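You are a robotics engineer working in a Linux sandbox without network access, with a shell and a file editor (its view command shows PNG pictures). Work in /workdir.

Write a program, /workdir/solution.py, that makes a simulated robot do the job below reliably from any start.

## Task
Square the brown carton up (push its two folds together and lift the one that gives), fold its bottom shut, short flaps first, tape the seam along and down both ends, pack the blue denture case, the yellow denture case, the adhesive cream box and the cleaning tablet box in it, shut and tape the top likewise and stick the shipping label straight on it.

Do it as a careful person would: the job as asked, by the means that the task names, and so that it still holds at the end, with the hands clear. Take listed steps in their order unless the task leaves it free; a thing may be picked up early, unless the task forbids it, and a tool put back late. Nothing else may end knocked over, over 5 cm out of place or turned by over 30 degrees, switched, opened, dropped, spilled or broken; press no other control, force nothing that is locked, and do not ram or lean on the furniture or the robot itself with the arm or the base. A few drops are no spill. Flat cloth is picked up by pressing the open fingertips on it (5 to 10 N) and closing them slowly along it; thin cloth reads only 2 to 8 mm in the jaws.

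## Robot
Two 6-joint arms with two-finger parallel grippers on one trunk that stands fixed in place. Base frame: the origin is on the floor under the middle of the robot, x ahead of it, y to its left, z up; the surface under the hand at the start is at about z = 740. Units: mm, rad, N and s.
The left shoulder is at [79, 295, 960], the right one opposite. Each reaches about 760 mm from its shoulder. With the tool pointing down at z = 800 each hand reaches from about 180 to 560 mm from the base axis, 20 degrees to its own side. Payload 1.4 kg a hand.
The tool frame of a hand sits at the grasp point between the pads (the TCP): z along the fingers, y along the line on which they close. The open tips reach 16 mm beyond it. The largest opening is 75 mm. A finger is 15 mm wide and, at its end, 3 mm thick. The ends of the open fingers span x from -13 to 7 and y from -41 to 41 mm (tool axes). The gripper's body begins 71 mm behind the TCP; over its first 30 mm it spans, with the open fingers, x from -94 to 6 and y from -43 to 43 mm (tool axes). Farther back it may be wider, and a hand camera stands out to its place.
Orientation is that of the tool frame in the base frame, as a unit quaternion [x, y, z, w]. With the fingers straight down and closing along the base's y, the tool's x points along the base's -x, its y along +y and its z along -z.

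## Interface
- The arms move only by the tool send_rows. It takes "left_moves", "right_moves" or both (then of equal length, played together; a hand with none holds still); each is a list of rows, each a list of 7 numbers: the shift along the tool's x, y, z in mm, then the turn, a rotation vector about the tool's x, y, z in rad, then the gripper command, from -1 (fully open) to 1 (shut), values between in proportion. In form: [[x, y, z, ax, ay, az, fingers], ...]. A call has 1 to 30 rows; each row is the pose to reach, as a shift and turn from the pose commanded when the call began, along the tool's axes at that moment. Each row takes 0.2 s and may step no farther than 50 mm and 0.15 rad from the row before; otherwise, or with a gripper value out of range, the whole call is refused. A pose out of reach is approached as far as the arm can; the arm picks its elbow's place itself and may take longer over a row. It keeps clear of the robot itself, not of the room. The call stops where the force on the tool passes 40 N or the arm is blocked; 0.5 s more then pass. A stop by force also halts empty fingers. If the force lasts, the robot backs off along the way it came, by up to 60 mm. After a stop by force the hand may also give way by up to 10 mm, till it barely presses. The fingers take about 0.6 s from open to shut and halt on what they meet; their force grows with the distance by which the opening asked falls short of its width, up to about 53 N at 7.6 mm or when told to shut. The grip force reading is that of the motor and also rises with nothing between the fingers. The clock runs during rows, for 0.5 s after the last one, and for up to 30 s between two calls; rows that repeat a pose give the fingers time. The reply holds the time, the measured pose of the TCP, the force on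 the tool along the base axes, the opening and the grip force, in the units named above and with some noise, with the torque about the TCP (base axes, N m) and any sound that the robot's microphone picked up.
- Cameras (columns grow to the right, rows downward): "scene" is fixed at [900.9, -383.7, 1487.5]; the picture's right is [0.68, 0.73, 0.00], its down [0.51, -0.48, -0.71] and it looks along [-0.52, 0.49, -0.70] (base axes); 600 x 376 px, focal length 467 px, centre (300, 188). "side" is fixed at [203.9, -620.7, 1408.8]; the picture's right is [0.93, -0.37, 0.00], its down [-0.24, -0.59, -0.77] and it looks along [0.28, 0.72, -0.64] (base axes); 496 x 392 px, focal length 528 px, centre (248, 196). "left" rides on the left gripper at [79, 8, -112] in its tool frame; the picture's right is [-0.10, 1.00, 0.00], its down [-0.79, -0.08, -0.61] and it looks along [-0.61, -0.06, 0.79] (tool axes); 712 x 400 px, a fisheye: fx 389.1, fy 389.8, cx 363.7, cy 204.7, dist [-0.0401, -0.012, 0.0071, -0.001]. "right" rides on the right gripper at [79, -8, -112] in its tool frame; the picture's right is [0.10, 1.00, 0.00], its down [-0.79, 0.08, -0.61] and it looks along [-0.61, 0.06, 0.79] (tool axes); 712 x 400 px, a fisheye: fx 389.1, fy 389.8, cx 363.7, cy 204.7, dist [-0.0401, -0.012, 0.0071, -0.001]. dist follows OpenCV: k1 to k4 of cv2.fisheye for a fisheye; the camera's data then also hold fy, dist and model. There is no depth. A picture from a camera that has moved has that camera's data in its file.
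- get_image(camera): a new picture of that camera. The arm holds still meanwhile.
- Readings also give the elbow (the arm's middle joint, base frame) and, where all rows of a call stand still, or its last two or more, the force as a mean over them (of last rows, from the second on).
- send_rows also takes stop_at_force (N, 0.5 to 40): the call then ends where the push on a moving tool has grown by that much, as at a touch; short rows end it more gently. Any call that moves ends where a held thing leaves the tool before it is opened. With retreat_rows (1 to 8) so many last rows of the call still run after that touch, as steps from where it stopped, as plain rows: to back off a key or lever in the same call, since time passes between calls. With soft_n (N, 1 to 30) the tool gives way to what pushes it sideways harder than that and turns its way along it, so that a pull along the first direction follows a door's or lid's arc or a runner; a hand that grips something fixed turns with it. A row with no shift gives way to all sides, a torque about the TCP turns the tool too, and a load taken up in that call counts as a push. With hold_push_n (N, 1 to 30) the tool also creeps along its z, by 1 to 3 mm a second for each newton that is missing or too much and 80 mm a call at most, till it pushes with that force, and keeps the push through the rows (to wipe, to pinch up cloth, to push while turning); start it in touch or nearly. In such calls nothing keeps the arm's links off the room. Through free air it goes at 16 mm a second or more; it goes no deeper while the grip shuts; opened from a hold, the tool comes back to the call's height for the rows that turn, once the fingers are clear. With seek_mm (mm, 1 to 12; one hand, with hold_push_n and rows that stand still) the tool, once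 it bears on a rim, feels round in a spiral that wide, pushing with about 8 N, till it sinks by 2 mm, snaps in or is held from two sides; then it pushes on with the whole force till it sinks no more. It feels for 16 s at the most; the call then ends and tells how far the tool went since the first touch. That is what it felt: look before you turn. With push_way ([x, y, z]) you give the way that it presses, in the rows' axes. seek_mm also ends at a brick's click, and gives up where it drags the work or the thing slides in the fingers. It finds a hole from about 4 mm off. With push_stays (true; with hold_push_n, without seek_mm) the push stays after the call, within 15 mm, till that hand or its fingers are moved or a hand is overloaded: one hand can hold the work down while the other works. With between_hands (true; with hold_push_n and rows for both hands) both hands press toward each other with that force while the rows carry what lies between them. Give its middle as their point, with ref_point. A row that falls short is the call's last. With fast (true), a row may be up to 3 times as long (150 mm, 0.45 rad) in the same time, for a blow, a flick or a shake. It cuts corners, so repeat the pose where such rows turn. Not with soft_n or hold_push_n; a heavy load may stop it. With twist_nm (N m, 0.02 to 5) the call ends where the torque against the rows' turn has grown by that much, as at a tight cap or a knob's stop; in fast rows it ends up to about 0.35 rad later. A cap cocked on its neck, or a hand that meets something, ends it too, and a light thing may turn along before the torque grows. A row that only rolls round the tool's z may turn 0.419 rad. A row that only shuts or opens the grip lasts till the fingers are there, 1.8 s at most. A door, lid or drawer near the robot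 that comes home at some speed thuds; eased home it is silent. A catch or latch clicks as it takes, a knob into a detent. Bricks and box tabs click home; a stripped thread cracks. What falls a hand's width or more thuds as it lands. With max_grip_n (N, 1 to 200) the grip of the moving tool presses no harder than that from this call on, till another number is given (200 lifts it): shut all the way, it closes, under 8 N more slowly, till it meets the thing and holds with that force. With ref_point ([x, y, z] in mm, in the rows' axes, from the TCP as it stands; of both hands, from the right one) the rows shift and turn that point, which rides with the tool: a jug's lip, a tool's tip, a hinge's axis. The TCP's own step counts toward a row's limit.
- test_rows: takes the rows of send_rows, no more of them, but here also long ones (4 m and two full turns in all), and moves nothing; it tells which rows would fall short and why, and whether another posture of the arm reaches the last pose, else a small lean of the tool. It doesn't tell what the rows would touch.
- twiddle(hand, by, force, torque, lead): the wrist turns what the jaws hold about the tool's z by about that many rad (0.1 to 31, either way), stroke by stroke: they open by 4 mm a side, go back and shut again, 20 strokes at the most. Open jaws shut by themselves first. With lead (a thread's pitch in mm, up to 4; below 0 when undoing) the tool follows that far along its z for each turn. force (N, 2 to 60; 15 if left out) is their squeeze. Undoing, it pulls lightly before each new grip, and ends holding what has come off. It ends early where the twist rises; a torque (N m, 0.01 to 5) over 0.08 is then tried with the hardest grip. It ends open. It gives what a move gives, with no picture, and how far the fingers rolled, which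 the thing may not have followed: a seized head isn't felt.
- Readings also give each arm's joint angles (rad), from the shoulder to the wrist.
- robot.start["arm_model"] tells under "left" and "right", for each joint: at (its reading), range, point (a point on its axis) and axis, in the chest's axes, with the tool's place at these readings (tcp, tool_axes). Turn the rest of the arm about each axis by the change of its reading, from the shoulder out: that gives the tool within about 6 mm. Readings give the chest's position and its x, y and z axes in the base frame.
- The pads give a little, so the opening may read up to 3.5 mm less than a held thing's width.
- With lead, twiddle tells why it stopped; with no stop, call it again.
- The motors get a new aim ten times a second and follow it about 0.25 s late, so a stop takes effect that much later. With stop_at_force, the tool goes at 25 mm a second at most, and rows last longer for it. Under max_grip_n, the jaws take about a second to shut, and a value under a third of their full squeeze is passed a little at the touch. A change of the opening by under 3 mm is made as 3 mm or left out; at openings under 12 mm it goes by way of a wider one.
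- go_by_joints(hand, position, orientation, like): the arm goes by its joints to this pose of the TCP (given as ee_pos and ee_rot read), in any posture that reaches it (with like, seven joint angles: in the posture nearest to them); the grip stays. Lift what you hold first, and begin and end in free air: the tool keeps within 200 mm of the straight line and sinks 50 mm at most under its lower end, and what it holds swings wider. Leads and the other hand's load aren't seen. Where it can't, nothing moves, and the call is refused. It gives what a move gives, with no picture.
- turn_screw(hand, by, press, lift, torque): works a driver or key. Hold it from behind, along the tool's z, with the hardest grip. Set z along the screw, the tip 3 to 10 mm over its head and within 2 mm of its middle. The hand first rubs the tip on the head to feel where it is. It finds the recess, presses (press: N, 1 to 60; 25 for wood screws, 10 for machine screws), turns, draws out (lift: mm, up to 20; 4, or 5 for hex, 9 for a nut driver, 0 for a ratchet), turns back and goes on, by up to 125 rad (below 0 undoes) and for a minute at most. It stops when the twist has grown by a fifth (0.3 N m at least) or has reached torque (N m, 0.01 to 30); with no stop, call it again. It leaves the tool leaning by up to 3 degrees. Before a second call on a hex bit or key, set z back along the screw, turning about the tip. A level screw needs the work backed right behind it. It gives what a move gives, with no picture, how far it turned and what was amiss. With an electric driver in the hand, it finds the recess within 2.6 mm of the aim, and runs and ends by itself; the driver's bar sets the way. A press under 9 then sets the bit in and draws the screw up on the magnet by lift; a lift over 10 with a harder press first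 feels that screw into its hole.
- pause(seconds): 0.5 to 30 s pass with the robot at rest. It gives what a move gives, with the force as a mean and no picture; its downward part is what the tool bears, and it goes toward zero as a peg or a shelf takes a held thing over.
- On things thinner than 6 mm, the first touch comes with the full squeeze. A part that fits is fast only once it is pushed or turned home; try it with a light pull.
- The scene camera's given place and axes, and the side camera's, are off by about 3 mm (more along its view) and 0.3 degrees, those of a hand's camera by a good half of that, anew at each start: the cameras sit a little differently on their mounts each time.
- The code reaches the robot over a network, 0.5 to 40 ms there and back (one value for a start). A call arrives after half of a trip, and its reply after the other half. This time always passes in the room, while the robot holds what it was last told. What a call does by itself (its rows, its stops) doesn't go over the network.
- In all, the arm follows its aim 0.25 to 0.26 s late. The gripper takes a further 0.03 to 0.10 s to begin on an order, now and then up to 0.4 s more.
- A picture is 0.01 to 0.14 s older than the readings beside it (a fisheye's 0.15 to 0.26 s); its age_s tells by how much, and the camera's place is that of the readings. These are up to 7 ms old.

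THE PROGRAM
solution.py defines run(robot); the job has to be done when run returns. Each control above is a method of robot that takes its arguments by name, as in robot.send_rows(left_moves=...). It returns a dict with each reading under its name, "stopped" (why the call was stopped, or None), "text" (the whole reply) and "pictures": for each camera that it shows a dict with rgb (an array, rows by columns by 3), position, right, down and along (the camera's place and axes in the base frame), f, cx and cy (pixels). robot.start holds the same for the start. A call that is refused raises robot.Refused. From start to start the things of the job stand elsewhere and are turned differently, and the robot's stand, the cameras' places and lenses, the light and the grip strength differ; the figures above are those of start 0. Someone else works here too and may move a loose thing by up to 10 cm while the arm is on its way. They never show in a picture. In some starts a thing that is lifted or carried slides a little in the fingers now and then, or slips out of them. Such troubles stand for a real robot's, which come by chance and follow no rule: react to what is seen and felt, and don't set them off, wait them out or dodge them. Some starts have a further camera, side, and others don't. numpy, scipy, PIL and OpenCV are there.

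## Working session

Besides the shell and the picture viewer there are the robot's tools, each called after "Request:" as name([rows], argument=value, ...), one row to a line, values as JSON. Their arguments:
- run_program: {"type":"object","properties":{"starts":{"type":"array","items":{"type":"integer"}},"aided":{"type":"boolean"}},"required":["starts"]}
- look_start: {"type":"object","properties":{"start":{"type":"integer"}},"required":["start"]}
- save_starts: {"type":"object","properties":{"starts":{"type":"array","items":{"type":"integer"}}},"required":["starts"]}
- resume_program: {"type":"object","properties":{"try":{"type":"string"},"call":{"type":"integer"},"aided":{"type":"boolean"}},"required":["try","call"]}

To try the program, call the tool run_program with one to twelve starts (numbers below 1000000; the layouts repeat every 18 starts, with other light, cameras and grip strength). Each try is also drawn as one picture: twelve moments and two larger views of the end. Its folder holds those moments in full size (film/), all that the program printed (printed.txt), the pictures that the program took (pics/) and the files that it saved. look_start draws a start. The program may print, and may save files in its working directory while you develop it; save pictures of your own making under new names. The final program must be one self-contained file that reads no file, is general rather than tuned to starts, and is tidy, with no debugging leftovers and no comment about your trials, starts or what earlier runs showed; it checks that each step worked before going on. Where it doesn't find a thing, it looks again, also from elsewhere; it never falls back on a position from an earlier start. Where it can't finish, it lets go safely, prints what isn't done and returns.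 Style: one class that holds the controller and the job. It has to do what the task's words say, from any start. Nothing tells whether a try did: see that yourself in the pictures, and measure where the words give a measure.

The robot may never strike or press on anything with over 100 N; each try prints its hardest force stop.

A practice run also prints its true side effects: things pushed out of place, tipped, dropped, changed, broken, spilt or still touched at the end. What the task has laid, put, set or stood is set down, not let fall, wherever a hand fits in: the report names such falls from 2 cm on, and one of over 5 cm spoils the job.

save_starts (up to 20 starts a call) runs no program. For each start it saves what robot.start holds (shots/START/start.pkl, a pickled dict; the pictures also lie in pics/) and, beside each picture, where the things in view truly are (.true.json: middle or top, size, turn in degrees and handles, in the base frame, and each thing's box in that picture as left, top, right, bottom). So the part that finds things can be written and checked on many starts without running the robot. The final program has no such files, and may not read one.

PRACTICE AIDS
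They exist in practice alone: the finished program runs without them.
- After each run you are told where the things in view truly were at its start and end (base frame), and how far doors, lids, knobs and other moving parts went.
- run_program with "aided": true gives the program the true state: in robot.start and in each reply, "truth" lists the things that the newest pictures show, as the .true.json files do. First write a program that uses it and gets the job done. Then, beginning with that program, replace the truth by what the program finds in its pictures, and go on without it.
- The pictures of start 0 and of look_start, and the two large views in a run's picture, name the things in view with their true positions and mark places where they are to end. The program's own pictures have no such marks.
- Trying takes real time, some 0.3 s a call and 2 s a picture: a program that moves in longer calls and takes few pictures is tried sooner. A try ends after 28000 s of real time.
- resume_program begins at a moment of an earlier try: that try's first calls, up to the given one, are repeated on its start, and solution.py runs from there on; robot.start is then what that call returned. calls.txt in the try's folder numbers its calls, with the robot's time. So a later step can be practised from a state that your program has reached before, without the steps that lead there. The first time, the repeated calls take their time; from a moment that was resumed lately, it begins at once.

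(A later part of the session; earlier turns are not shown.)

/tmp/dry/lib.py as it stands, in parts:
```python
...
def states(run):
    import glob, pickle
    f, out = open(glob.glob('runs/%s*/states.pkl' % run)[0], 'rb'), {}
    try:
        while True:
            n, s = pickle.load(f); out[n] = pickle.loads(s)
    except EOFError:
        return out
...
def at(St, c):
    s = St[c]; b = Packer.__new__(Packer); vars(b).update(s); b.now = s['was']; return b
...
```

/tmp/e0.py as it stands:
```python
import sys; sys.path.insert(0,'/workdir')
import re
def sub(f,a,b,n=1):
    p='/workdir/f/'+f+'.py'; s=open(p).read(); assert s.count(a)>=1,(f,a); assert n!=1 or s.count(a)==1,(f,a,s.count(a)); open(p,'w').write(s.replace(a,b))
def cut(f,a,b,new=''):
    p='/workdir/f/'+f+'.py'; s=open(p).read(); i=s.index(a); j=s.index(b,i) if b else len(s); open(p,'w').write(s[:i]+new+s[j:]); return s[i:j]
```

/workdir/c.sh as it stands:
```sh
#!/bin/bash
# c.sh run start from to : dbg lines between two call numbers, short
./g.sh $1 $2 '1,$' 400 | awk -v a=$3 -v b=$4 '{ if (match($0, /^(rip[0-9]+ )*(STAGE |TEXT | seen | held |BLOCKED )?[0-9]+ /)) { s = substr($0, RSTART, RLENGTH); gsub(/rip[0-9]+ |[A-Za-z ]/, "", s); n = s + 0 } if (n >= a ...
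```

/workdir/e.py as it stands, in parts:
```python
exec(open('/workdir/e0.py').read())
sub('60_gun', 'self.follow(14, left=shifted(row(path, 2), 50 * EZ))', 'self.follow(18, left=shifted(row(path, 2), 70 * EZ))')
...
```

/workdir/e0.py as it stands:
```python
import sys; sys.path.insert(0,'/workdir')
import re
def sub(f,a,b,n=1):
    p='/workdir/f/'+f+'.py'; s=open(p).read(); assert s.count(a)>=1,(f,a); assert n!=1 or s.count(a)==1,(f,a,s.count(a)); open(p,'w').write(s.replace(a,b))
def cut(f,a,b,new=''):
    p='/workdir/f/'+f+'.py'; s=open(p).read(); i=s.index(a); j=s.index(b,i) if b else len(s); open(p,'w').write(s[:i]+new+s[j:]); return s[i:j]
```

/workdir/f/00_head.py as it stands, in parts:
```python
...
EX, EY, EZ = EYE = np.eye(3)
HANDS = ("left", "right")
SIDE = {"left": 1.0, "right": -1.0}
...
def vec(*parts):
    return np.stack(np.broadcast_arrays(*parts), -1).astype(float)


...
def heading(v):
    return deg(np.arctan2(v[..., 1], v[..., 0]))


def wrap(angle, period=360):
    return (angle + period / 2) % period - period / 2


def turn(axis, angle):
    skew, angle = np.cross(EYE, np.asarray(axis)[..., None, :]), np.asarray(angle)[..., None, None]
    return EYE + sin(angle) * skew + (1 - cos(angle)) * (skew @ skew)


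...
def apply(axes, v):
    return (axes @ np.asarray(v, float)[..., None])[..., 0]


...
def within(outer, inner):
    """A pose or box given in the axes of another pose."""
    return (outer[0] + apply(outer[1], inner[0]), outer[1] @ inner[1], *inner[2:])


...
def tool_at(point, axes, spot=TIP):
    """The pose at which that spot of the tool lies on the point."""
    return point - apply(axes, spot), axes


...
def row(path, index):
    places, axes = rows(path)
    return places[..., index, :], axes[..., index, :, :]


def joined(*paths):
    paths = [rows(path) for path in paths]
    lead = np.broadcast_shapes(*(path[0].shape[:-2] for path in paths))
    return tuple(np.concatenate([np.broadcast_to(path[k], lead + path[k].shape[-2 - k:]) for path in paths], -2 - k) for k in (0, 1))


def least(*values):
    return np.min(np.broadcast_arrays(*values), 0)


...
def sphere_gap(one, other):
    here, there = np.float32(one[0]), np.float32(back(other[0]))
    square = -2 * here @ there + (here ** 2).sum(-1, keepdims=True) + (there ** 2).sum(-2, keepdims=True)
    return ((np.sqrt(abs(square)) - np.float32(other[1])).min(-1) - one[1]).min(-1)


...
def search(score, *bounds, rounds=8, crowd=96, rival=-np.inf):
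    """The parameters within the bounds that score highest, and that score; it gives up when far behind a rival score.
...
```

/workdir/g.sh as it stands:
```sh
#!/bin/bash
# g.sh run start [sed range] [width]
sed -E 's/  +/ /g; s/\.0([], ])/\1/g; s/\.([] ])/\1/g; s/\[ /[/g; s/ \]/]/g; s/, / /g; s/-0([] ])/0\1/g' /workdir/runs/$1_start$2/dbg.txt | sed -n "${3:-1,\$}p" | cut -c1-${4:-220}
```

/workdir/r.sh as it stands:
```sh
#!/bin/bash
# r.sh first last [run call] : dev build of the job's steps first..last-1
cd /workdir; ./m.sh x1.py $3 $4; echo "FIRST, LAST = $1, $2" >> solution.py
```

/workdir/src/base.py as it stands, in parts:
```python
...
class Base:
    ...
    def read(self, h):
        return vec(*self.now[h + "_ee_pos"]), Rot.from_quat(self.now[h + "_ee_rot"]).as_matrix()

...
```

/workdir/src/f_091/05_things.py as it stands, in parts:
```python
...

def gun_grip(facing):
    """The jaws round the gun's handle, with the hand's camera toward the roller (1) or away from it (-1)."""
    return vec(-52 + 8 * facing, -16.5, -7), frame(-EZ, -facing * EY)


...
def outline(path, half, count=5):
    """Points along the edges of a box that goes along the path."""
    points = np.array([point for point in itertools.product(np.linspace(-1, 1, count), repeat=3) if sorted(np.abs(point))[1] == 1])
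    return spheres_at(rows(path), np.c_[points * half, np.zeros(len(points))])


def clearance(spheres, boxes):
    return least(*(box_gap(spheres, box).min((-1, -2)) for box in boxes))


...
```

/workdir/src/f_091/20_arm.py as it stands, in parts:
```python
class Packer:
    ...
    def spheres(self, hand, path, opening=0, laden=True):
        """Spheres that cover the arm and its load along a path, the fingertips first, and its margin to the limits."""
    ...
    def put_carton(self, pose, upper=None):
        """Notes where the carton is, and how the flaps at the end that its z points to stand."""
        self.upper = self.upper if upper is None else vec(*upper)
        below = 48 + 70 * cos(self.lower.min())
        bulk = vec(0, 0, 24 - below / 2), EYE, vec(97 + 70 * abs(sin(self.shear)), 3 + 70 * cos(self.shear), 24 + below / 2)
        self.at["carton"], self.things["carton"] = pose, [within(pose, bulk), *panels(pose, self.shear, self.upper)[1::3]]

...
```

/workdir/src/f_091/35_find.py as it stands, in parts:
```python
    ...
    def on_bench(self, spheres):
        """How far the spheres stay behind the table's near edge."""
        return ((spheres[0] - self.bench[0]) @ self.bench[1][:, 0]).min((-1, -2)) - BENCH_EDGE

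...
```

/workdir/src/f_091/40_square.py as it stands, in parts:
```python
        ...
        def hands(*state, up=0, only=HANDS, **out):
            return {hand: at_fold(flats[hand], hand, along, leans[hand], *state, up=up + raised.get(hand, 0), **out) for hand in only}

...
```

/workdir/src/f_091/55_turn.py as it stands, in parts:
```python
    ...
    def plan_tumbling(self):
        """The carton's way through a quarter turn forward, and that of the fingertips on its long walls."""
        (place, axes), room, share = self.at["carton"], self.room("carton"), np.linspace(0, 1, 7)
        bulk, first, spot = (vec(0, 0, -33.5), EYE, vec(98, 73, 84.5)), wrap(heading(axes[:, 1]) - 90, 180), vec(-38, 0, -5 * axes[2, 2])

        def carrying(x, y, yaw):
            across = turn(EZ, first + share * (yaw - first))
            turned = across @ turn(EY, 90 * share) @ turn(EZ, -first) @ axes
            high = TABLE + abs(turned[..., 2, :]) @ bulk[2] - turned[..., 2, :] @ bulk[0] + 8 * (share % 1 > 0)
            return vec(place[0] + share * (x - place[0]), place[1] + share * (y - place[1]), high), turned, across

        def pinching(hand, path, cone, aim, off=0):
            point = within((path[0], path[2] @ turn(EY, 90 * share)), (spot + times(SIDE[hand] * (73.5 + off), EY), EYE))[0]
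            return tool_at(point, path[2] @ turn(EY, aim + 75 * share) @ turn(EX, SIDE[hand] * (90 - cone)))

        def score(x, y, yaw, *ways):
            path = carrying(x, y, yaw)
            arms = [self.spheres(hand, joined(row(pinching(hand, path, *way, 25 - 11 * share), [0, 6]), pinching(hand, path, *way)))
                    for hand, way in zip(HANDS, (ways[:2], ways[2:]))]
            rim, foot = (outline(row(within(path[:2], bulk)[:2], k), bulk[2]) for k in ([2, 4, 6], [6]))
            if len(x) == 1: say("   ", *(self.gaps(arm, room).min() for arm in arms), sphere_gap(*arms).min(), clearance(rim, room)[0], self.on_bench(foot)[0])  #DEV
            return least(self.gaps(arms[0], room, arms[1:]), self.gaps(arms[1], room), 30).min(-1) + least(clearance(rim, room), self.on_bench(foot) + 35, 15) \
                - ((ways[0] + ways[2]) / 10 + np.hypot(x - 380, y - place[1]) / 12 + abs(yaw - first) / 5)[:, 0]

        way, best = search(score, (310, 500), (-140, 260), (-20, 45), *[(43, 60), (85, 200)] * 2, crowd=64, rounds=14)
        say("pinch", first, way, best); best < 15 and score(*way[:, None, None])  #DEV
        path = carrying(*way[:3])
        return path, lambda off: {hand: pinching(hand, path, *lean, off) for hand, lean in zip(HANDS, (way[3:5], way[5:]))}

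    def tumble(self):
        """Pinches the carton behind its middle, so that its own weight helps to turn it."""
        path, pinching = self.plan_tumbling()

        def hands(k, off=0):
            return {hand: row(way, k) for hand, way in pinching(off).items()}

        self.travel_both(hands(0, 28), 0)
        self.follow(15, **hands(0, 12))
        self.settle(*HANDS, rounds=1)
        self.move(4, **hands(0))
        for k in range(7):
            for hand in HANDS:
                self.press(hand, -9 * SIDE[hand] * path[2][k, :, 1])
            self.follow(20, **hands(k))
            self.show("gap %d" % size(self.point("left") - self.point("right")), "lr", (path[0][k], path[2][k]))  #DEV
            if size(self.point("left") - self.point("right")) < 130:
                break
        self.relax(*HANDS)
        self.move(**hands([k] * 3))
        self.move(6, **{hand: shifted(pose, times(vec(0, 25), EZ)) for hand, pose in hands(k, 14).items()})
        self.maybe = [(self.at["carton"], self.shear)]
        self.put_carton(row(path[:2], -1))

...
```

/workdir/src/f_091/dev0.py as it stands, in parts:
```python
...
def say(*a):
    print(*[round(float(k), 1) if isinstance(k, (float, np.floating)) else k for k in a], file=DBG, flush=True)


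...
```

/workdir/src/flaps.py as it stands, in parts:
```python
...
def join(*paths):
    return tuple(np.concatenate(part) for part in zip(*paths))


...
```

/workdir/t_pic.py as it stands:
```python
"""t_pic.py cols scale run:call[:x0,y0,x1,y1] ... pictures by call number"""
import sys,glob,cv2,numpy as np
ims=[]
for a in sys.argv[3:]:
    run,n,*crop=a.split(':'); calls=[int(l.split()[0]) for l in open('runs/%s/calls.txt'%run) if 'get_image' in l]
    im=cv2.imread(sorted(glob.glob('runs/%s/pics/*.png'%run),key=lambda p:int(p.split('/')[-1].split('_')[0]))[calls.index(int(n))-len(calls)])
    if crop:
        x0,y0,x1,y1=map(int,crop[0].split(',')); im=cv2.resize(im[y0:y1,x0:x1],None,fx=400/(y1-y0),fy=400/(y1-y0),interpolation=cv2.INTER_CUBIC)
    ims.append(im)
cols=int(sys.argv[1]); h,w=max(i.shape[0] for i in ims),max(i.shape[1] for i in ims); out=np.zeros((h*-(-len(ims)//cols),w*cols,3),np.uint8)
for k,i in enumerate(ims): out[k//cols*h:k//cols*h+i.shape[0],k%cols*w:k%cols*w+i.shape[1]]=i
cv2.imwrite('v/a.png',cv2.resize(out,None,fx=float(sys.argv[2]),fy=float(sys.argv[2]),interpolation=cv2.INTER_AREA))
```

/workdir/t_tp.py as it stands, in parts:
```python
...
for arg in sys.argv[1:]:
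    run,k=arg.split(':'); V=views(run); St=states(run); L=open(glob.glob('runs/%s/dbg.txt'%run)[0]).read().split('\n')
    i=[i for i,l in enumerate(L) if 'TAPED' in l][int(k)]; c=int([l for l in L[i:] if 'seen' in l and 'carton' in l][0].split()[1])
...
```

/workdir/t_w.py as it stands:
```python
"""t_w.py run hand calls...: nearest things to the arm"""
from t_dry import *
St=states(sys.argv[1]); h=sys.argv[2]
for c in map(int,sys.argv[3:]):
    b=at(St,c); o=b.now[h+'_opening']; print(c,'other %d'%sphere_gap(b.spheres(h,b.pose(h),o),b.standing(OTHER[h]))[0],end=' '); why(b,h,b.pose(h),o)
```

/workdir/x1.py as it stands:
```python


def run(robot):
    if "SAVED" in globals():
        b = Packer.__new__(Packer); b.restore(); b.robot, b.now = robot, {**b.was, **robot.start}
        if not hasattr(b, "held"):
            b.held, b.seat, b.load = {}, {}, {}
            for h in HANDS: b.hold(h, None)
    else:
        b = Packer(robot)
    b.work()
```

```bash
cd /workdir && cat > e1.py <<'E'
exec(open('/workdir/e0.py').read())
sub('55_turn','''        bulk, first, spot = (vec(0, 0, -33.5), EYE, vec(98, 73, 84.5)), wrap(heading(axes[:, 1]) - 90, 180), vec(-38, 0, -5 * axes[2, 2])
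''','''        bulk, first = (vec(0, 0, -33.5), EYE, vec(98, 73, 84.5)), wrap(heading(axes[:, 1]) - 90, 180)
''')
cut('55_turn','''        def pinching(hand, path, cone''','''    def tumble''','''        def pinching(path, off, behind, *ways):
            spots = {hand: vec(-behind, SIDE[hand] * (73.5 + off), -5 * axes[2, 2]) for hand in HANDS}
            return {hand: tool_at(path[0] + apply(path[2] @ turn(EY, 90 * share), spots[hand]), path[2] @ turn(EY, aim + sweep * share) @ turn(EX, SIDE[hand] * lean))
                    for hand, (lean, aim, sweep) in zip(HANDS, (ways[:3], ways[3:]))}

        def score(*way):
            path = carrying(*way[:3])
            free, held = (pinching(path, off, *way[3:]) for off in (22 - 8 * share, 0))
            arms = [self.spheres(hand, joined(row(free[hand], [0, 6]), held[hand])) for hand in HANDS]
            gaps = least(self.gaps(arms[0], room, arms[1:]), self.gaps(arms[1], room), 30).min(-1)
            rim, foot = (outline(row(within(path[:2], bulk)[:2], k), bulk[2]) for k in ([2, 4, 6], [6]))
            if len(gaps) == 1: say("   ", *(self.gaps(arm, room).min() for arm in arms), sphere_gap(*arms).min(), clearance(rim, room)[0], self.on_bench(foot)[0])  #DEV
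            return gaps + least(gaps - 6, 0) + least(clearance(rim, room), self.on_bench(foot) + 35, 15) \\
                - (abs(vec(*way) - (380, place[1], first, 38, *(47, 0, 75) * 2)) @ (0.07, 0.07, 0.2, 0.5, *(0.1, 0, 0.3) * 2))[:, 0]

        way, best = search(score, (310, 500), (-140, 260), (-20, 45), (24, 38), *[(30, 47), (85, 200), (42, 80)] * 2, rounds=18)
        say("pinch", first, way, best); best < 20 and score(*way[:, None, None])  #DEV
        path = carrying(*way[:3])
        return path, lambda off: pinching(path, off, *way[3:])

''')
sub('55_turn','hands(0, 28)','hands(0, 22)')
E
python3 e1.py; ./r.sh 0 11; cat > t_pi.py <<'E'
from t_dry import *
import re
for run in sys.argv[1:]:
    St=states(run); L=open('runs/%s/dbg.txt'%run).read(); print(run, re.findall(r"pinch.*\] (\S+)",L)[:2])
    c=int(re.search(r"STAGE (\d+) \S+ the carton doesn't turn over",L)[1])
    b=at(St,c+1); t=time.time()
    for k in range(2):
        p,_=b.plan_tumbling(); b.put_carton(row(p[:2],-1))
print(time.time()-t)
E
python3 t_pi.py 091_start102 091_start138 090_start120 089_start84 091_start107 091_start112 091_start114 090_start99 091_start115
```

```text
091_start102 ['-21.3', '-21.4']
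pinch 30.9 [388.3 171.   39.7  36.5  42.9 193.7  46.   43.4 103.3  44.8] 5.9
    30.0 32.1 143.6 0.0 -31.2
pinch 39.7 [345.5 235.2  20.8  35.1  35.8 163.9  50.3  45.9 108.8  71.5] 20.3
091_start138 ['-13.1', '-12.3']
pinch 31.9 [382.5 223.2  35.2  24.   46.4 182.3  46.3  39.6 100.4  54.6] 14.6
    25.7 27.1 143.6 13.1 -9.8
pinch 35.2 [355.8 223.8  26.   30.3  42.1 158.8  66.2  42.4 103.6  70.6] 20.8
090_start120 ['-10.5', '-17.2']
pinch 27.2 [371.4 208.5  25.2  31.4  39.4 152.6  59.8  43.3 101.5  68.1] 24.5
pinch 25.2 [375.6 214.3  24.4  36.9  41.5 161.3  59.2  46.6 105.7  66.2] 25.1
089_start84 []Traceback (most recent call last):
  File "/workdir/t_pi.py", line 5, in <module>
    c=int(re.search(r"STAGE (\d+) \S+ the carton doesn't turn over",L)[1])
          ~~~~~~~~~~~~~~~~~~~~~~~~~~~~~~~~~~~~~~~~~~~~~~~~~~~~~~~~~~~~^^^
TypeError: 'NoneType' object is not subscriptable
```

```bash
cd /workdir && cat > e1.py <<'E'
exec(open('/workdir/e0.py').read())
sub('55_turn','''(24, 38), *[(30, 47), (85, 200), (42, 80)] * 2, rounds=18)''','''(26, 38), (30, 47), (85, 200), (45, 80), (30, 47), (85, 160), (68, 80), rounds=18)''')
E
python3 e1.py; ./r.sh 0 11; python3 t_pi.py 091_start102 091_start138 090_start120 091_start107 091_start112 091_start114 090_start99 091_start115 090_start107 089_start79 089_start86| grep -v "^$"
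```

```text
091_start102 ['-21.3', '-21.4']
pinch 30.9 [379.1 202.2  26.9  29.8  45.3 180.6  45.2  46.3  96.9  74.7] 0.8
    11.4 11.3 143.8 4.3 -31.0
pinch 26.9 [362.5 216.7  19.6  37.6  36.7 160.8  54.1  45.6 107.7  73.7] 28.3
091_start138 ['-13.1', '-12.3']
pinch 31.9 [375.4 218.1  26.5  26.7  44.1 167.9  58.2  45.8  94.3  79. ] -0.2
    6.0 6.4 143.7 8.0 -27.0
pinch 26.5 [367.6 222.2  20.1  34.4  36.4 155.6  61.9  40.2 104.6  73.9] 23.5
090_start120 ['-10.5', '-17.2']
pinch 27.2 [363.5 220.3  24.3  32.4  39.1 148.9  65.5  43.   97.5  74.9] 19.5
    20.0 20.2 143.4 8.9 -25.4
pinch 24.3 [380.4 223.1  13.1  31.7  37.  162.1  45.2  35.8 103.7  75.8] 15.5
    20.7 20.5 143.0 11.9 2.4
091_start107 ['-9.8', '27.8']
pinch 13.9 [ 380.1 -128.4   13.9   31.5   41.   166.6   75.5   38.1  107.4   74.2] 39.9
pinch 13.9 [ 379.5 -125.8   14.6   36.7   39.4  160.5   71.6   39.   112.    74.9] 41.1
091_start112 ['-6.4', '14.5']
pinch 16.6 [443.   34.   15.7  37.7  40.9 154.1  63.4  42.2 107.7  68.7] 33.7
pinch 15.7 [412.   34.2   2.1  30.1  47.  123.2  74.9  33.5 122.6  75.2] 30.2
091_start114 ['-4.8', '33.4']
pinch 32.2 [333.2  98.9  32.2  37.9  30.3 167.4  73.8  41.5 107.   74. ] 7.8
    30.4 31.9 143.0 -16.0 -23.1
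pinch 32.2 [398.4  21.7  25.   34.4  33.1 172.   67.3  32.6 109.3  74.3] 11.3
    29.1 29.2 142.7 -2.5 59.1
090_start99 ['-11.3', '30.8']
pinch 19.2 [434.9 -59.   12.1  38.   37.9 154.   58.6  40.2 104.1  74.7] 33.1
pinch 12.1 [412.8 -57.6   7.9  31.7  47.  117.6  75.1  33.6 120.6  71.2] 34.3
091_start115 ['15.0', '31.8']
pinch 28.2 [434.7  -5.3  16.2  36.4  46.1 159.7  68.1  30.  111.2  73. ] 33.5
pinch 16.2 [ 405.1 -118.4    7.9   37.7   44.6  156.7   74.9   42.3  117.1   73.9] 32.4
090_start107 ['28.9', '7.1']
pinch 18.9 [390.8 -18.   17.3  38.   38.9 156.2  74.2  36.  110.2  74.8] 41.7
pinch 17.3 [ 379.2 -140.    15.5   34.3   34.5  164.3   74.9   41.9  110.8   73.3] 31.9
089_start79 ['13.4', '28.7']
pinch 27.1 [440.7   3.9  16.2  28.9  38.9 170.6  50.   34.1 111.   73.1] 23.8
pinch 16.2 [420.5   2.5  15.8  30.1  46.9 117.6  74.9  34.5 115.1  73.5] 30.6
089_start86 ['25.2', '14.0']
pinch 11.0 [392.3  61.4  11.3  38.   44.9 158.1  62.   35.1 111.4  74.7] 38.7
pinch 11.3 [380.4   7.9   3.5  35.9  36.4 158.   59.9  35.6 113.2  74.5] 31.7
3.6351914405822754
```

```bash
cd /workdir && cat > e1.py <<'E'
exec(open('/workdir/e0.py').read())
sub('55_turn','''            return gaps + least(gaps - 6, 0) + least(clearance(rim, room), self.on_bench(foot) + 35, 15) \\
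''','''            spare = least(clearance(rim, room), self.on_bench(foot) + 38, 15)
            return gaps + spare + 2 * least(gaps, spare, 6) \\
''')
sub('55_turn','''rounds=18)''','''crowd=160, rounds=14)''')
sub('55_turn','best < 20 and','best < 35 and')
E
python3 e1.py; ./r.sh 0 11; python3 t_pi.py 091_start102 091_start138 090_start120 091_start114 089_start79| grep -v "^$"; ./c.sh 091 114 455 520 150 | grep -v gap
```

```text
091_start102 ['-21.3', '-21.4']
pinch 30.9 [384.5 216.5  25.6  27.3  30.6 171.3  45.8  38.2  99.3  68.2] 9.5
    12.2 14.1 142.8 6.0 -18.5
pinch 25.6 [355.7 221.8  17.9  32.3  31.4 155.8  56.6  37.4 108.1  70.5] 41.0
091_start138 ['-13.1', '-12.3']
pinch 31.9 [366.2 218.6  29.9  30.2  42.1 168.3  62.8  45.7  94.3  76.3] 11.1
    4.8 5.1 143.7 7.2 -30.8
pinch 29.9 [377.1 212.9  27.1  30.6  31.8 155.   71.7  41.   99.7  71.9] 25.2
    9.9 9.9 143.0 12.2 -8.8
090_start120 ['-10.5', '-17.2']
pinch 27.2 [372.7 209.8  22.4  38.   31.9 153.8  51.9  41.7 102.2  68. ] 37.9
pinch 22.4 [362.9 210.8  21.9  31.3  31.  151.8  66.8  43.6 105.3  73.5] 35.4
091_start114 ['-4.8', '33.4']
pinch 32.2 [426.3  56.7  19.   27.4  44.5 180.9  49.8  38.4 105.   76. ] 18.0
    23.2 22.9 143.4 6.2 72.9
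pinch 19.0 [379.2  55.8  19.   37.8  33.1 154.6  74.8  38.  117.4  74.7] 54.4
089_start79 ['13.4', '28.7']
pinch 27.1 [437.5   2.1  16.1  32.2  43.2 155.8  70.8  40.1 115.2  69.1] 43.6
pinch 16.1 [409.5 -14.    5.9  38.   44.8 155.3  50.8  35.9 110.7  75.2] 43.1
4.276781797409058
 seen 470 carton q94 [431 62 838] 112 err [1 0 0] [-1 0 -1] shear -0.8 -1 flaps [90 90 90 90] [0 0 0 0]
STAGE 470 725s the carton doesn't turn over
pinch 19.8 [370.7 56.3 19.8 56.6 156.4 50.1 118.4] 33.4
 seen 499 carton q95 [388 43 791] -166 err [1 1 0] [0 0 0] shear -0.8 -1 flaps [90 90 0 90] [0 0 90 0]
STAGE 499 777s the long flaps don't stay out
pair left [0 0 0.5] 20.0
pair right [29.1 0 -0.1] 19.3
pair left [0 0 0.1] 20.0
pair right [29.1 0 -0.1] 19.3
505 spread btf=-40 Ftf=-40 [387 44 748] 15 |l [-1 94 74] e [-1 0 0] 1 F [0 2 2] |r [9 -96 78] e [1 -1 2] 1 F [0 0 0]
 seen 514 carton q95 [387 44 791] 14 err [2 1 0] [0 0 0] shear 0.8 +0 flaps [0 -15 1 -15] [0 2 -1 0]
STAGE 514 803s cleaning tablet box
plan cleaning tablet box right 12.0
 seen 517 cleani q96 [1 -0.7 -0.2]
```

```bash
cd /workdir && ./c.sh 091 138 300 345 190; echo; ./c.sh 091 138 523 560 190;  python3 t_w.py 091_start138 left 529 530 531; echo; ./c.sh 091 122 395 440 200
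```

```text
300 push 60 bbf=44 Fbf=70 Ftf=2 lbf=88 lw=88 rbf=87 [357 224 901] -147 |l [0 29 72] e [0 5 -5] 2 F [0 -2 -6] |r [-59 -29 84] e [0 8 1] 1 F [0 3 -2]
301 push 72 bbf=44 Fbf=80 Ftf=1 lw=88 rbf=88 [357 224 901] -147 |l [0 26 63] e [0 7 -4] 2 F [0 -2 -5] |r [-59 -30 84] e [0 7 1] 1 F [-1 2 -2]
302 push 84 bbf=44 lw=88 [357 223 901] -147 |l [0 24 54] e [0 8 -2] 2 F [-1 -2 -5] |r [-59 -32 83] e [0 6 0] 1 F [-1 1 -2]
303 push 97 bbf=44 lw=88 [358 222 901] -147 |l [0 22 53] e [0 6 9] 2 F [-1 -4 -9] |r [-60 -32 83] e [0 5 0] 1 F [-1 0 -2]
305 both bbf=34 lw=88 [359 220 901] -147 |l [0 20 54] e [0 4 9] 1 F [-1 -4 -10] |r [-59 -21 148] e [0 2 -1] 0 F [0 0 -1]
watch left [340 30.9 -33.2 98.3] 12.1
 seen 313 carton q87 [357 220 858] 33 err [0 6 1] [0 0 0] shear -1.6 +0 flaps [88 51 87 34] [-4 2 -4 0]
STAGE 313 510s hold
watch left [394.4 29.9 -4.8 -105.3] 10.1
319 down bbf=36 Fbf=50 lbf=87 lw=88 rbf=86 [357 225 901] -146 |r [18 21 129] e [0 -1 7] 1 F [0 1 0]
322 down bbf=49 Fbf=50 Ftf=1 lbf=86 rbf=86 [350 238 901] -147 |r [24 51 115] e [1 1 5] 1 F [0 1 -2]
325 down bbf=51 Fbf=52 lbf=86 rbf=86 [347 220 901] -148 |r [15 38 103] e [-6 -1 19] 3 F [0 0 -3]
BLOCKED 326 27.7
326 down bbf=51 Fbf=52 lbf=86 rbf=86 [346 220 901] -148 |r [16 36 103] e [-5 2 28] 4 F [1 1 -4]
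330 hold bbf=85 [350 209 901] -148 |r [9 24 55] e [-9 8 9] 2 F [-1 -3 -11]
 seen 336 carton q92 [350 209 858] 32 err [1 4 1] [0 0 1] shear -0.2 +0 flaps [90 90 90 86] [0 -1 0 2]
STAGE 336 537s take gun
 seen 340 gun q94 [-2.2 4.7 0.8]
345 at gun bbf=85 [350 209 901] -148 |l [-44 -17 -23] e [0 0 0] 0 F [2 0 -3]

STAGE 523 861s FAILED the left arm is stopped on its way
STAGE 523 861s return gun
 seen 526 gun q93 [5.2 5.4 -0.2]
531 at gun [354 206 901] -148 |l [-67 -10 -14] e [-7 7 9] 3 F [1 0 -9]
TEXT 532 stopped in row 1 (left hand): the force on the tool passed its limit at 40 N (the readings are from after the stop); the commanded pose is now the measured one
 seen 554 gun q96 [2 5.6 0.4]
STAGE 554 905s END
529 other 414 left gun 14.1 box 0 row 0 sph 0; trunk 16.1 box 0 row 0 sph 23; margin 37.0 [-62.  10. 138.  31.  89. -53.]; wall 47.3 box 0 row 0 sph 47; table 49.0 ;
530 other 416 left gun 14.2 box 1 row 0 sph 12; trunk 18.0 box 0 row 0 sph 23; margin 36.1 [-62.  12. 139.  28.  89. -53.]; table 37.1 ; wall 46.7 box 0 row 0 sph 47;
531 other 422 left gun 3.9 box 1 row 0 sph 17; table 13.6 ; trunk 21.5 box 0 row 0 sph 23; margin 34.8 [-62.  18. 140.  21.  92. -52.]; wall 46.1 box 0 row 0 sph 47;

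395 tape [397 56 901] -168 |l [84 5 68] e [-2 5 4] 1 F [-1 -1 -3]
 seen 403 carton q89 [396 58 858] 12 err [2 -3 1] [0 0 0] shear -0.4 +0 flaps [90 90 90 90] [0 2 0 0]
404 tape [397 58 901] -168 |l [97 -1 66] e [0 -1 -5] 0 F [-1 -1 -1]
406 tape [397 58 901] -168 |l [120 1 57] e [-1 1 -7] 1 F [0 0 0]
407 tape [397 58 901] -168 |l [117 1 26] e [-4 1 -14] 2 F [1 0 2]
408 tape [397 58 901] -168 |l [116 1 49] e [5 1 11] 2 F [0 0 0]
r 409 tape [397 59 901] -168 |l [109 1 48] e [-1 1 10] 1 F [-5 0 -2]
BLOCKED 412 28.8
412 tape [397 59 901] -168 |l [111 -4 44] e [1 -4 32] 3 F [-7 0 -13]
BLOCKED 413 31.3
413 tape [397 59 901] -168 |l [111 -5 44] e [2 -5 34] 3 F [-6 0 -14]
TEXT 414 heard: snap
TAPED rr / rrr / rrrrrrrr / r / 
 seen 432 carton q94 [392 51 858] 12 err [1 -3 1] [0 0 1] shear -0.4 +0 flaps [90 90 90 90] [0 1 0 -1]
STAGE 432 682s hold
436 down [392 51 901] -168 |r [15 21 123] e [1 -1 0] 0 F [0 1 0]
439 down [392 51 901] -168 |r [13 51 113] e [-1 0 3] 1 F [0 1 0]
```

```bash
cd /workdir && python3 t_w.py 091_start122 left 404 406 407 408 409 410 411 412 413; ./c.sh 091 122 340 396 200 | cut -c1-150 | grep -v "^3.. tape\|^r"; grep -h "at gun" runs/091*/dbg.txt | sed -E 's/.*\|l//' | awk '{print}' | sed -E 's/\. +/ /g; s/\[ +/[/g; s/\.\]/]/g; s/  +/ /g' | grep -E "^ \[-(5[3-9]|6|7)" | paste - - -; python3 t_pic.py 2 1 091_start122:401 091_start122:403
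```

```text
404 other 58 left carton 1.1 box 4 row 0 sph 57; margin 10.8 [  3.  50.  60. -17.  13.  46.]; trunk 67.3 box 2 row 0 sph 64; lever 112.2 box 0 row 0 sph 64; wall 132.8 box 0 row 0 sph 63;
406 other 81 left margin 6.1 [ 2. 64. 38. -8. 12. 50.]; carton 11.9 box 0 row 0 sph 58; trunk 82.0 box 2 row 0 sph 64; lever 120.3 box 0 row 0 sph 64; leaflet 132.8 box 0 row 0 sph 28;
407 other 84 left carton 7.2 box 0 row 0 sph 56; margin 9.2 [  2.  64.  44. -14.  11.  51.]; trunk 82.9 box 2 row 0 sph 64; leaflet 113.4 box 0 row 0 sph 28; yellow d 113.8 box 0 row 0 sph 56;
408 other 77 left carton 6.4 box 0 row 0 sph 58; margin 9.5 [  2.  59.  49. -19.  12.  52.]; trunk 76.8 box 2 row 0 sph 64; lever 116.7 box 0 row 0 sph 64; wall 131.9 box 0 row 0 sph 63;
409 other 73 left carton -0.9 box 0 row 0 sph 56; margin 9.0 [  2.  59.  51. -20.  11.  53.]; trunk 76.6 box 2 row 0 sph 64; lever 117.1 box 0 row 0 sph 64; wall 132.9 box 0 row 0 sph 63;
410 other 74 left carton -0.5 box 0 row 0 sph 56; margin 9.4 [  2.  59.  51. -20.  11.  53.]; trunk 76.6 box 2 row 0 sph 64; lever 117.1 box 0 row 0 sph 64; wall 132.9 box 0 row 0 sph 63;
411 other 75 left carton -0.6 box 0 row 0 sph 58; margin 10.1 [  2.  59.  53. -24.  12.  56.]; trunk 76.9 box 2 row 0 sph 64; lever 116.6 box 0 row 0 sph 64; wall 131.7 box 0 row 0 sph 63;
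412 other 76 left carton 0.4 box 0 row 0 sph 58; margin 11.3 [  2.  59.  53. -24.  13.  57.]; trunk 76.9 box 2 row 0 sph 64; lever 116.6 box 0 row 0 sph 64; leaflet 131.0 box 0 row 0 sph 28;
413 other 71 left carton 0.1 box 0 row 0 sph 58; margin 12.3 [  2.  54.  60. -26.  14.  53.]; trunk 71.9 box 2 row 0 sph 64; lever 113.2 box 0 row 0 sph 64; wall 130.6 box 0 row 0 sph 63;
STAGE 341 562s tape
travel left -32 [11 11 15]
 held 349 0 q57 -1.6 true x 0 roller 5.9
 seen 349 carton q90 [392 52 858] 12 err [2 -2 1] [0 0 2] shear -0.2 +1 flaps [90 90 90 86] [0 2 0 4]
 [-68 -14 -14] e [-8 3 9] 2 F [1 -1 -8]	 [-65 -10 -15] e [-5 6 8] 2 F [1 0 -7]	 [-61 -15 -15] e [-1 1 8] 0 F [0 0 -2]
 [-62 -12 -16] e [-2 4 7] 2 F [0 0 -3]	 [-62 -15 -13] e [-2 2 10] 1 F [1 0 -5]	 [-62 -12 -14] e [-2 4 9] 2 F [0 0 -5]
 [-61 -15 -8] e [-1 1 15] 0 F [1 0 -6]	 [-66 -10 -14] e [-6 6 9] 2 F [0 0 -8]	 [-60 -15 -12] e [0 1 11] 0 F [1 0 -4]
 [-61 -12 -14] e [-1 5 9] 1 F [0 0 -5]	 [-62 -15 -17] e [-2 2 6] 1 F [0 0 -3]	 [-63 -14 -17] e [-3 2 6] 1 F [0 0 -3]
 [-62 -15 -16] e [-2 1 7] 0 F [0 -1 -3]	 [-63 -12 -17] e [-3 5 6] 1 F [1 0 -3]	 [-58 -14 -15] e [2 2 8] 0 F [0 -1 -4]
 [-61 -15 -19] e [-1 2 4] 1 F [0 0 -4]	 [-61 -16 -12] e [-1 1 11] 0 F [0 0 -4]	 [-64 -12 -15] e [-4 5 8] 2 F [0 0 -7]
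 [-67 -13 -14] e [-7 3 9] 2 F [1 -1 -8]	 [-67 -10 -14] e [-7 7 9] 3 F [1 0 -9]	 [-62 -16 -19] e [-2 1 4] 0 F [0 0 -1]
 [-59 -14 -17] e [1 2 6] 1 F [0 0 -3]	 [-64 -14 -18] e [-4 3 5] 1 F [0 0 -3]	
```

View /workdir/v/a.png

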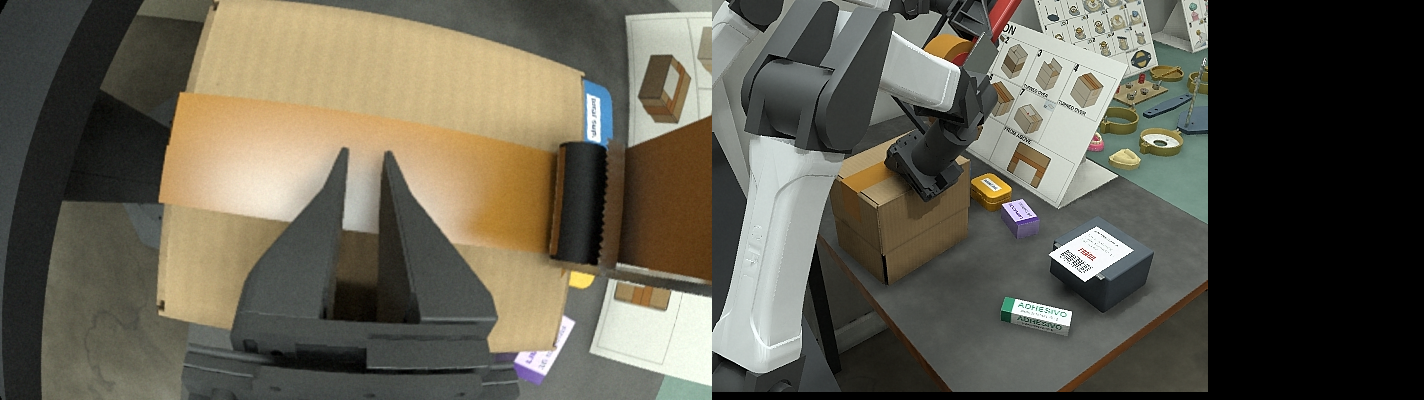

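```bash
cd /workdir && cat > t_fw.py <<'E'
import re,glob,sys
for f in sorted(sum((glob.glob('runs/%s_*/dbg.txt'%r) for r in sys.argv[1:]),[])):
    rowsl=[]
    for l in open(f):
        m=re.search(r' tape .*\|l \[(.*?)\] e \[(.*?)\]',l)
        if m: rowsl.append([[int(float(x)) for x in g.split()] for g in m.groups()])
        if 'TAPED' in l:
            print(f[5:17].ljust(13),' '.join('%d,%d,%d'%tuple(r[0]) for r in rowsl[-7:]).ljust(75), l[l.index('TAPED')+6:].strip()); rowsl=[]
E
python3 t_fw.py 090 091
```

```text
090_start100  97,-1,68 121,2,62 123,2,45 113,-1,30 111,-1,37 112,0,21 116,0,13            rr / rrr / rrrrrrrr / r / rS
090_start100  97,1,71 120,0,65 122,-2,44 109,3,29 106,2,40 106,0,13 111,0,12              rr / rr / rrrrrrrr / r / r, S, rS
090_start102  98,5,70 120,-2,66 123,-2,42 120,0,32 112,1,35 111,2,16 114,0,12             r / rrr / r / rrr / rrrrrrrr / r / rS
090_start103  98,1,70 121,0,65 121,-1,41 112,1,30 110,2,42 110,-1,16 115,1,11             rr / rrr / rrrrrrr / rr / rS
090_start103  92,-3,70 115,3,58 122,1,45 118,1,30 58,9,78 59,9,74 57,11,66                r / rrr / Srr / rrrr / rrrrrrrr / rr, S /
090_start105  101,-1,63 120,1,61 122,-2,42 112,0,34 110,0,36 110,1,17 115,-1,14           rr / rrr / rrrrrrrr / rr / rS
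090_start105  98,-2,69 121,0,64 124,0,40 111,2,32 109,0,36 109,0,17 110,0,11              rr / rr / rrrrrrrr / rr / r, S, rS
090_start107  100,1,68 120,0,62 122,-1,41 110,4,29 108,3,41 107,0,17 112,-1,14            rr / rrr / rrrrrrrr / r / S
090_start107  100,-2,69 121,-2,64 122,-1,42 110,3,29 106,2,41 107,0,15 111,0,11           rr / rr / rrrrrrrr / rr / S
090_start120  106,0,58 121,-1,63 122,3,40 111,3,28 105,-1,42 106,-3,16 110,1,11           rr / rr / S /  /
090_start120  101,1,64 120,1,64 122,0,42 110,0,28 111,4,38 109,1,16 113,1,11              rr / rrr / rrrrrrrr / rr / S
090_start90/  96,1,67 122,1,63 122,1,41 111,4,30 108,2,38 108,-1,14 111,0,12              rr / rrr / rrrrrrrr / rr / S
090_start90/  97,1,67 121,-1,64 122,0,39 111,3,31 105,1,42 105,1,16 110,0,10              rr / rr / rrrrrrrr / rr / S, rS
090_start91/  94,-3,68 122,0,64 120,-1,41 112,0,27 110,0,40 110,1,15 115,2,11             rr / rrr / rrrrrrrr / rr / rS
090_start91/  91,-3,71 94,8,73 88,9,72 79,8,72 58,8,72 59,8,72 55,10,72                   rr / rrr / rrrrrrrr / r / r
090_start92/  96,0,68 123,-1,63 122,0,43 113,2,35 109,3,38 109,-1,14 112,1,12             rr / rrr / rrrrrrrr / rr / S
090_start92/  92,-2,66 119,-2,62 119,1,40 114,3,32 111,2,38 111,0,16 113,0,12             rr / rr / rrrrrrrr / rrr / S, rS
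090_start97/  101,2,68 123,2,63 123,-1,42 110,4,28 109,1,41 108,-1,14 112,0,13            rr / rrr / rrrrrrrr / rrr / S
090_start97/  102,0,78 120,1,65 122,1,39 115,2,32 112,2,35 113,-1,16 118,1,10             rr / rrr / rrrrrrrr / rr / r, S, rS, rS
090_start99/  98,-1,67 121,0,62 123,-1,44 113,2,29 111,1,34 110,0,22 113,-1,13            rr / rrr / rrrrrrrr / r / rS
090_start99/  98,2,68 121,0,63 121,0,43 113,3,28 109,1,35 109,0,16 113,0,11               rr / rrr / rrrrrrrr / rrr / r, S, rS
091_start102  94,2,67 121,-1,64 123,-1,43 119,-2,32 112,1,35 113,5,16 117,1,9             rr / rrr / rrrrrrrr / r / rS
091_start103  99,-1,65 121,1,64 120,0,41 112,0,29 110,1,40 110,0,17 115,1,11              rr / rr / rrrrrrrr / rr / rS
091_start103  97,-3,71 122,1,65 123,0,41 111,1,30 109,0,34 108,-2,19 113,-1,13            rr / rr / rrrrrrrr / rr / S, rS, r, S
091_start107  95,0,67 121,1,63 122,0,41 113,3,26 110,2,32 109,-1,23 114,0,9               rr / rrr / rrrrrrrr / r / rS
091_start107  96,1,67 120,-1,63 119,0,39 113,4,31 108,3,38 108,-1,18 112,0,12             rr / rr / rrrrrrrr / r / S, rS
091_start108  94,0,68 123,0,62 119,2,42 111,1,33 111,2,39 110,2,18 114,-1,12              rr / rrr / rrrrrrrr / r / rS
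091_start108  94,0,70 121,-1,63 122,1,41 114,1,30 112,2,35 112,0,16 114,-1,12             rrr / rr / rrrrrrrr / rr / S, rS
091_start112  91,0,68 121,-1,63 121,0,44 111,-1,29 111,2,35 110,1,23 114,0,12             rr / rr / rrrrrrrr / r / rS
091_start112  96,-1,71 121,0,65 119,1,44 113,0,27 111,1,30 111,0,27 116,1,10              rr / rr / rrrrrrrr / r / r, S, rS, rS
091_start114  96,0,70 124,1,64 121,1,42 111,1,35 110,1,39 109,-2,13 114,0,12              rr / rrr / rrrrrrrr / rr / S
091_start114  98,0,72 122,1,63 121,1,41 110,2,33 108,0,38 108,-1,16 113,1,10              rr / rr / rrrrrrrr / rr / S
091_start115  97,0,70 122,0,59 124,-1,45 114,3,31 110,2,37 110,-3,15 111,1,11             rr / rrr / rrrrrrrr / rr / rS
091_start115  97,2,69 123,0,64 122,-1,42 115,1,30 108,3,37 108,0,16 114,1,11              rr / rrr / rrrrrrrr / rr / r, S, rS
091_start122  97,-1,66 120,1,57 117,1,26 116,1,49 109,1,48 111,-4,44 111,-5,44            rr / rrr / rrrrrrrr / r /
091_start122  97,-2,67 118,0,62 121,-1,39 113,0,38 111,0,40 111,-1,20 117,-1,11           rr / rrr / rrrrrrrr / r / rS
091_start122  94,-1,67 117,-1,62 123,1,41 114,2,32 112,0,39 111,-1,16 115,0,11            rr / rrr / rrrrrrrr / rr / r, S, rS
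091_start124  100,0,70 121,0,64 124,-1,40 112,3,31 107,2,41 107,0,15 110,2,11             rr / rr / rrrrrrrr / rr / rS
091_start124  97,-2,68 122,1,65 120,0,43 110,4,33 108,3,38 108,-1,14 112,0,12             rr / rrr / rrrrrrrr / rr / S, rS
091_start138  90,-2,69 120,0,66 120,1,43 115,3,32 110,-4,38 110,-1,15 116,-1,11           rr / rrr / rrrrrrrr / rr / S
091_start93/  97,1,69 121,-1,64 121,-1,42 111,2,38 108,2,39 108,-1,14 112,2,12            rr / rrr / rrrrrrrr / rr / rS
091_start93/  100,-1,68 122,0,64 122,-1,42 109,3,28 108,0,41 108,0,13 113,2,11            rr / rr / rrrrrrrr / rr / S
```

```bash
cd /workdir && cat > e1.py <<'E'
exec(open('/workdir/e0.py').read())
sub('00_head' if 'def gun_grip' in open('/workdir/f/00_head.py').read() else '05_things','vec(-52 + 8 * facing, -16.5, -7)','vec(-54 + 10 * facing, -16.5, -4 - 3 * facing)')
E
python3 e1.py; ./c.sh 091 122 650 700 190; echo; ./c.sh 091 114 630 680 190; echo; ./c.sh 091 112 1050 1300 170 | tail -12;  ./c.sh 091 115 1050 1300 170 | tail -22
```

```text
657 down btf=-16 Ftf=-14 [395 -56 748] 4 |l [-24 -30 8] e [8 -3 10] 1 F [0 -1 -1]
 item [1 1.1 9.8] 22
MOVED 665 yellow denture case [0 0 -28] 0 [283 229]
 seen 668 carton q88 [395 -56 791] 4 err [3 -3 0] [0 0 1] shear 0.5 +1 flaps [0 -14 1 -16] [-1 0 0 0]
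 in [-22.4 -31.8 0] q91
 inside [-27 -27 -26] [5]
STAGE 668 1023s blue denture case
plan blue denture case left 9.0
 seen 671 blue d q94 [1.8 -1.7 0.6]
677 at blue denture case btf=-16 Ftf=-14 [395 -56 748] 4 |l [14 -2 1] e [-1 -1 -3] 1 F [0 0 2]
width 58.5
688 down btf=-16 Ftf=-14 [395 -56 748] 4 |l [52 32 1] e [1 -3 4] 0 F [0 0 0]
 item [-3.6 3.5 9] 22
 seen 699 carton q81 [395 -56 791] 4 err [3 -3 0] [0 0 1] shear 0.5 +1 flaps [0 -14 1 -16] [-2 0 0 0]
 in [60 21.3 81.1] q81
 inside [-27 -27 -26] [56 25 -26] [5 0]
STAGE 699 1099s cleaning tablet box
plan cleaning tablet box right -4.7
STAGE 699 1099s the carton doesn't get to its place
set [381.9 51.8 11.6] left 25.0

 seen 633 carton q92 [387 45 791] 14 err [1 0 0] [0 0 -1] shear 0.8 +0 flaps [0 -15 1 -15] [-2 2 1 0]
 in [-9.9 1.7 90] q95
 inside [-33 37 -27] [52 22 -26] [-25 -33 -26] [-11 4 3] [1 0 6 6]
STAGE 633 1042s the long flaps don't stay folded
STAGE 633 1042s the short flaps don't stay folded
station [427 140 19.1 3.9] 56.4
 [33.6 33.4 34.1 35]
STAGE 633 1042s the carton doesn't get to its place
set [427 140 19.1] left 25.0
638 gripped btf=-15 Ftf=-12 |l [370 122 873] e [1 1 -1] 0 F [0 0 1]
641 set btf=-15 Ftf=-12 [422 138 748] 19 |l [400 214 873] e [-1 0 -1] 0 F [0 1 3]
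 seen 650 carton q88 [423 138 791] 19 err [2 0 0] [0 0 -2] shear 0.8 +1 flaps [0 -13 1 -15] [1 2 -1 15]
STAGE 650 1066s the long flaps don't stay out
pair left [0.1 0 0.6] 20.0
pair right [27.8 -0.1 -0.4] 19.3
pair left [0.1 0 0.6] 20.0
pair right [27.8 -0.1 -0.4] 19.3
STAGE 655 1079s TROUBLE a flap isn't in the jaws
GIVEWAY 659 36.1
 seen 669 carton q91 [423 144 791] 19 err [2 0 0] [0 0 -2] shear 0.8 +1 flaps [0 -12 1 -16] [-1 1 -1 8]
 seen 669 gun q95
STAGE 669 1095s the long flaps don't stay folded
STAGE 669 1095s the short flaps don't stay folded
station [402.8 61.3 28.4 0.1] 68.6
 [35 35 35 35]
STAGE 669 1095s the carton doesn't get to its place
set [402.8 61.3 28.4] left 25.0
674 gripped btf=-16 Ftf=-11 [422 142 748] 19 |l [401 217 874] e [0 0 0] 1 F [0 0 2]
677 set btf=-16 Ftf=-11 [398 58 748] 29 |l [365 128 874] e [-2 -1 0] 0 F [0 -1 0]

 seen 1050 carton q93 [446 1 789] 16 err [0 -2 2] [0 0 1] shear 0.1 +0 flaps [90 90 90 90] [0 0 0 3]
 label at [-0.7 -3.1 -1.1] q93
 label [-5 -2.1 -1] -0.9 {'size': [76 114 0] 'tilt': 1 'foot_top_z': [840 841]}
1052 done [-5 -71 -51] |r [-108 -102 138] e [-1 -1 0] 0 F [0 0 0]
STAGE 1052 1653s return gun
travel left -3 [46 -10 -10]
 seen 1055 gun q93 [-0.5 -3.2 0.1]
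1060 at gun [356 -112 21] |l [-61 -12 -14] e [-1 5 9] 1 F [0 0 -5]
 seen 1082 gun q96 [-0.3 -1.3 0.5]
STAGE 1082 1692s END
1050 let go [-4 -69 -51] |r [-90 0 8] e [1 0 0] 0 F [0 0 0]
rub [2.7 -2.3 38.6] 23.8
1057 dab [-4 -69 -51] |l [1 21 1] e [1 2 2] 0 F [0 0 -7]
1062 dab [-4 -69 -51] |l [-1 -20 1] e [-1 -1 2] 0 F [0 0 -6]
1067 dab [-4 -69 -51] |l [-25 -18 1] e [1 1 2] 0 F [0 0 -5]
1072 dab [-4 -69 -51] |l [-27 21 1] e [-1 2 2] 0 F [0 0 -5]
1076 dab [-4 -69 -51] |l [-49 20 1] e [0 1 2] 0 F [0 0 -5]
1081 dab [-4 -69 -51] |l [-48 -21 1] e [1 -2 2] 0 F [0 0 -6]
 seen 1089 carton q88 [435 -19 789] 18 err [0 -2 2] [0 0 0] shear 0.6 -1 flaps [90 90 90 90] [0 7 0 2]
 label at [3.1 -2.5 -0.2] q94
 label [-2.4 1.6 -1] -0.8 {'size': [76 114 0] 'tilt': 0 'foot_top_z': [840 840]}
1091 done [-4 -69 -51] |r [-111 -86 142] e [0 3 0] 0 F [0 -1 1]
STAGE 1091 1675s return gun
 seen 1094 gun q93 [3.4 -4 0.2]
1099 at gun [338 -115 21] |l [-63 -12 -17] e [-3 5 6] 1 F [1 0 -3]
 seen 1120 gun q95 [3.2 -3.9 0.5]
STAGE 1120 1715s END
```

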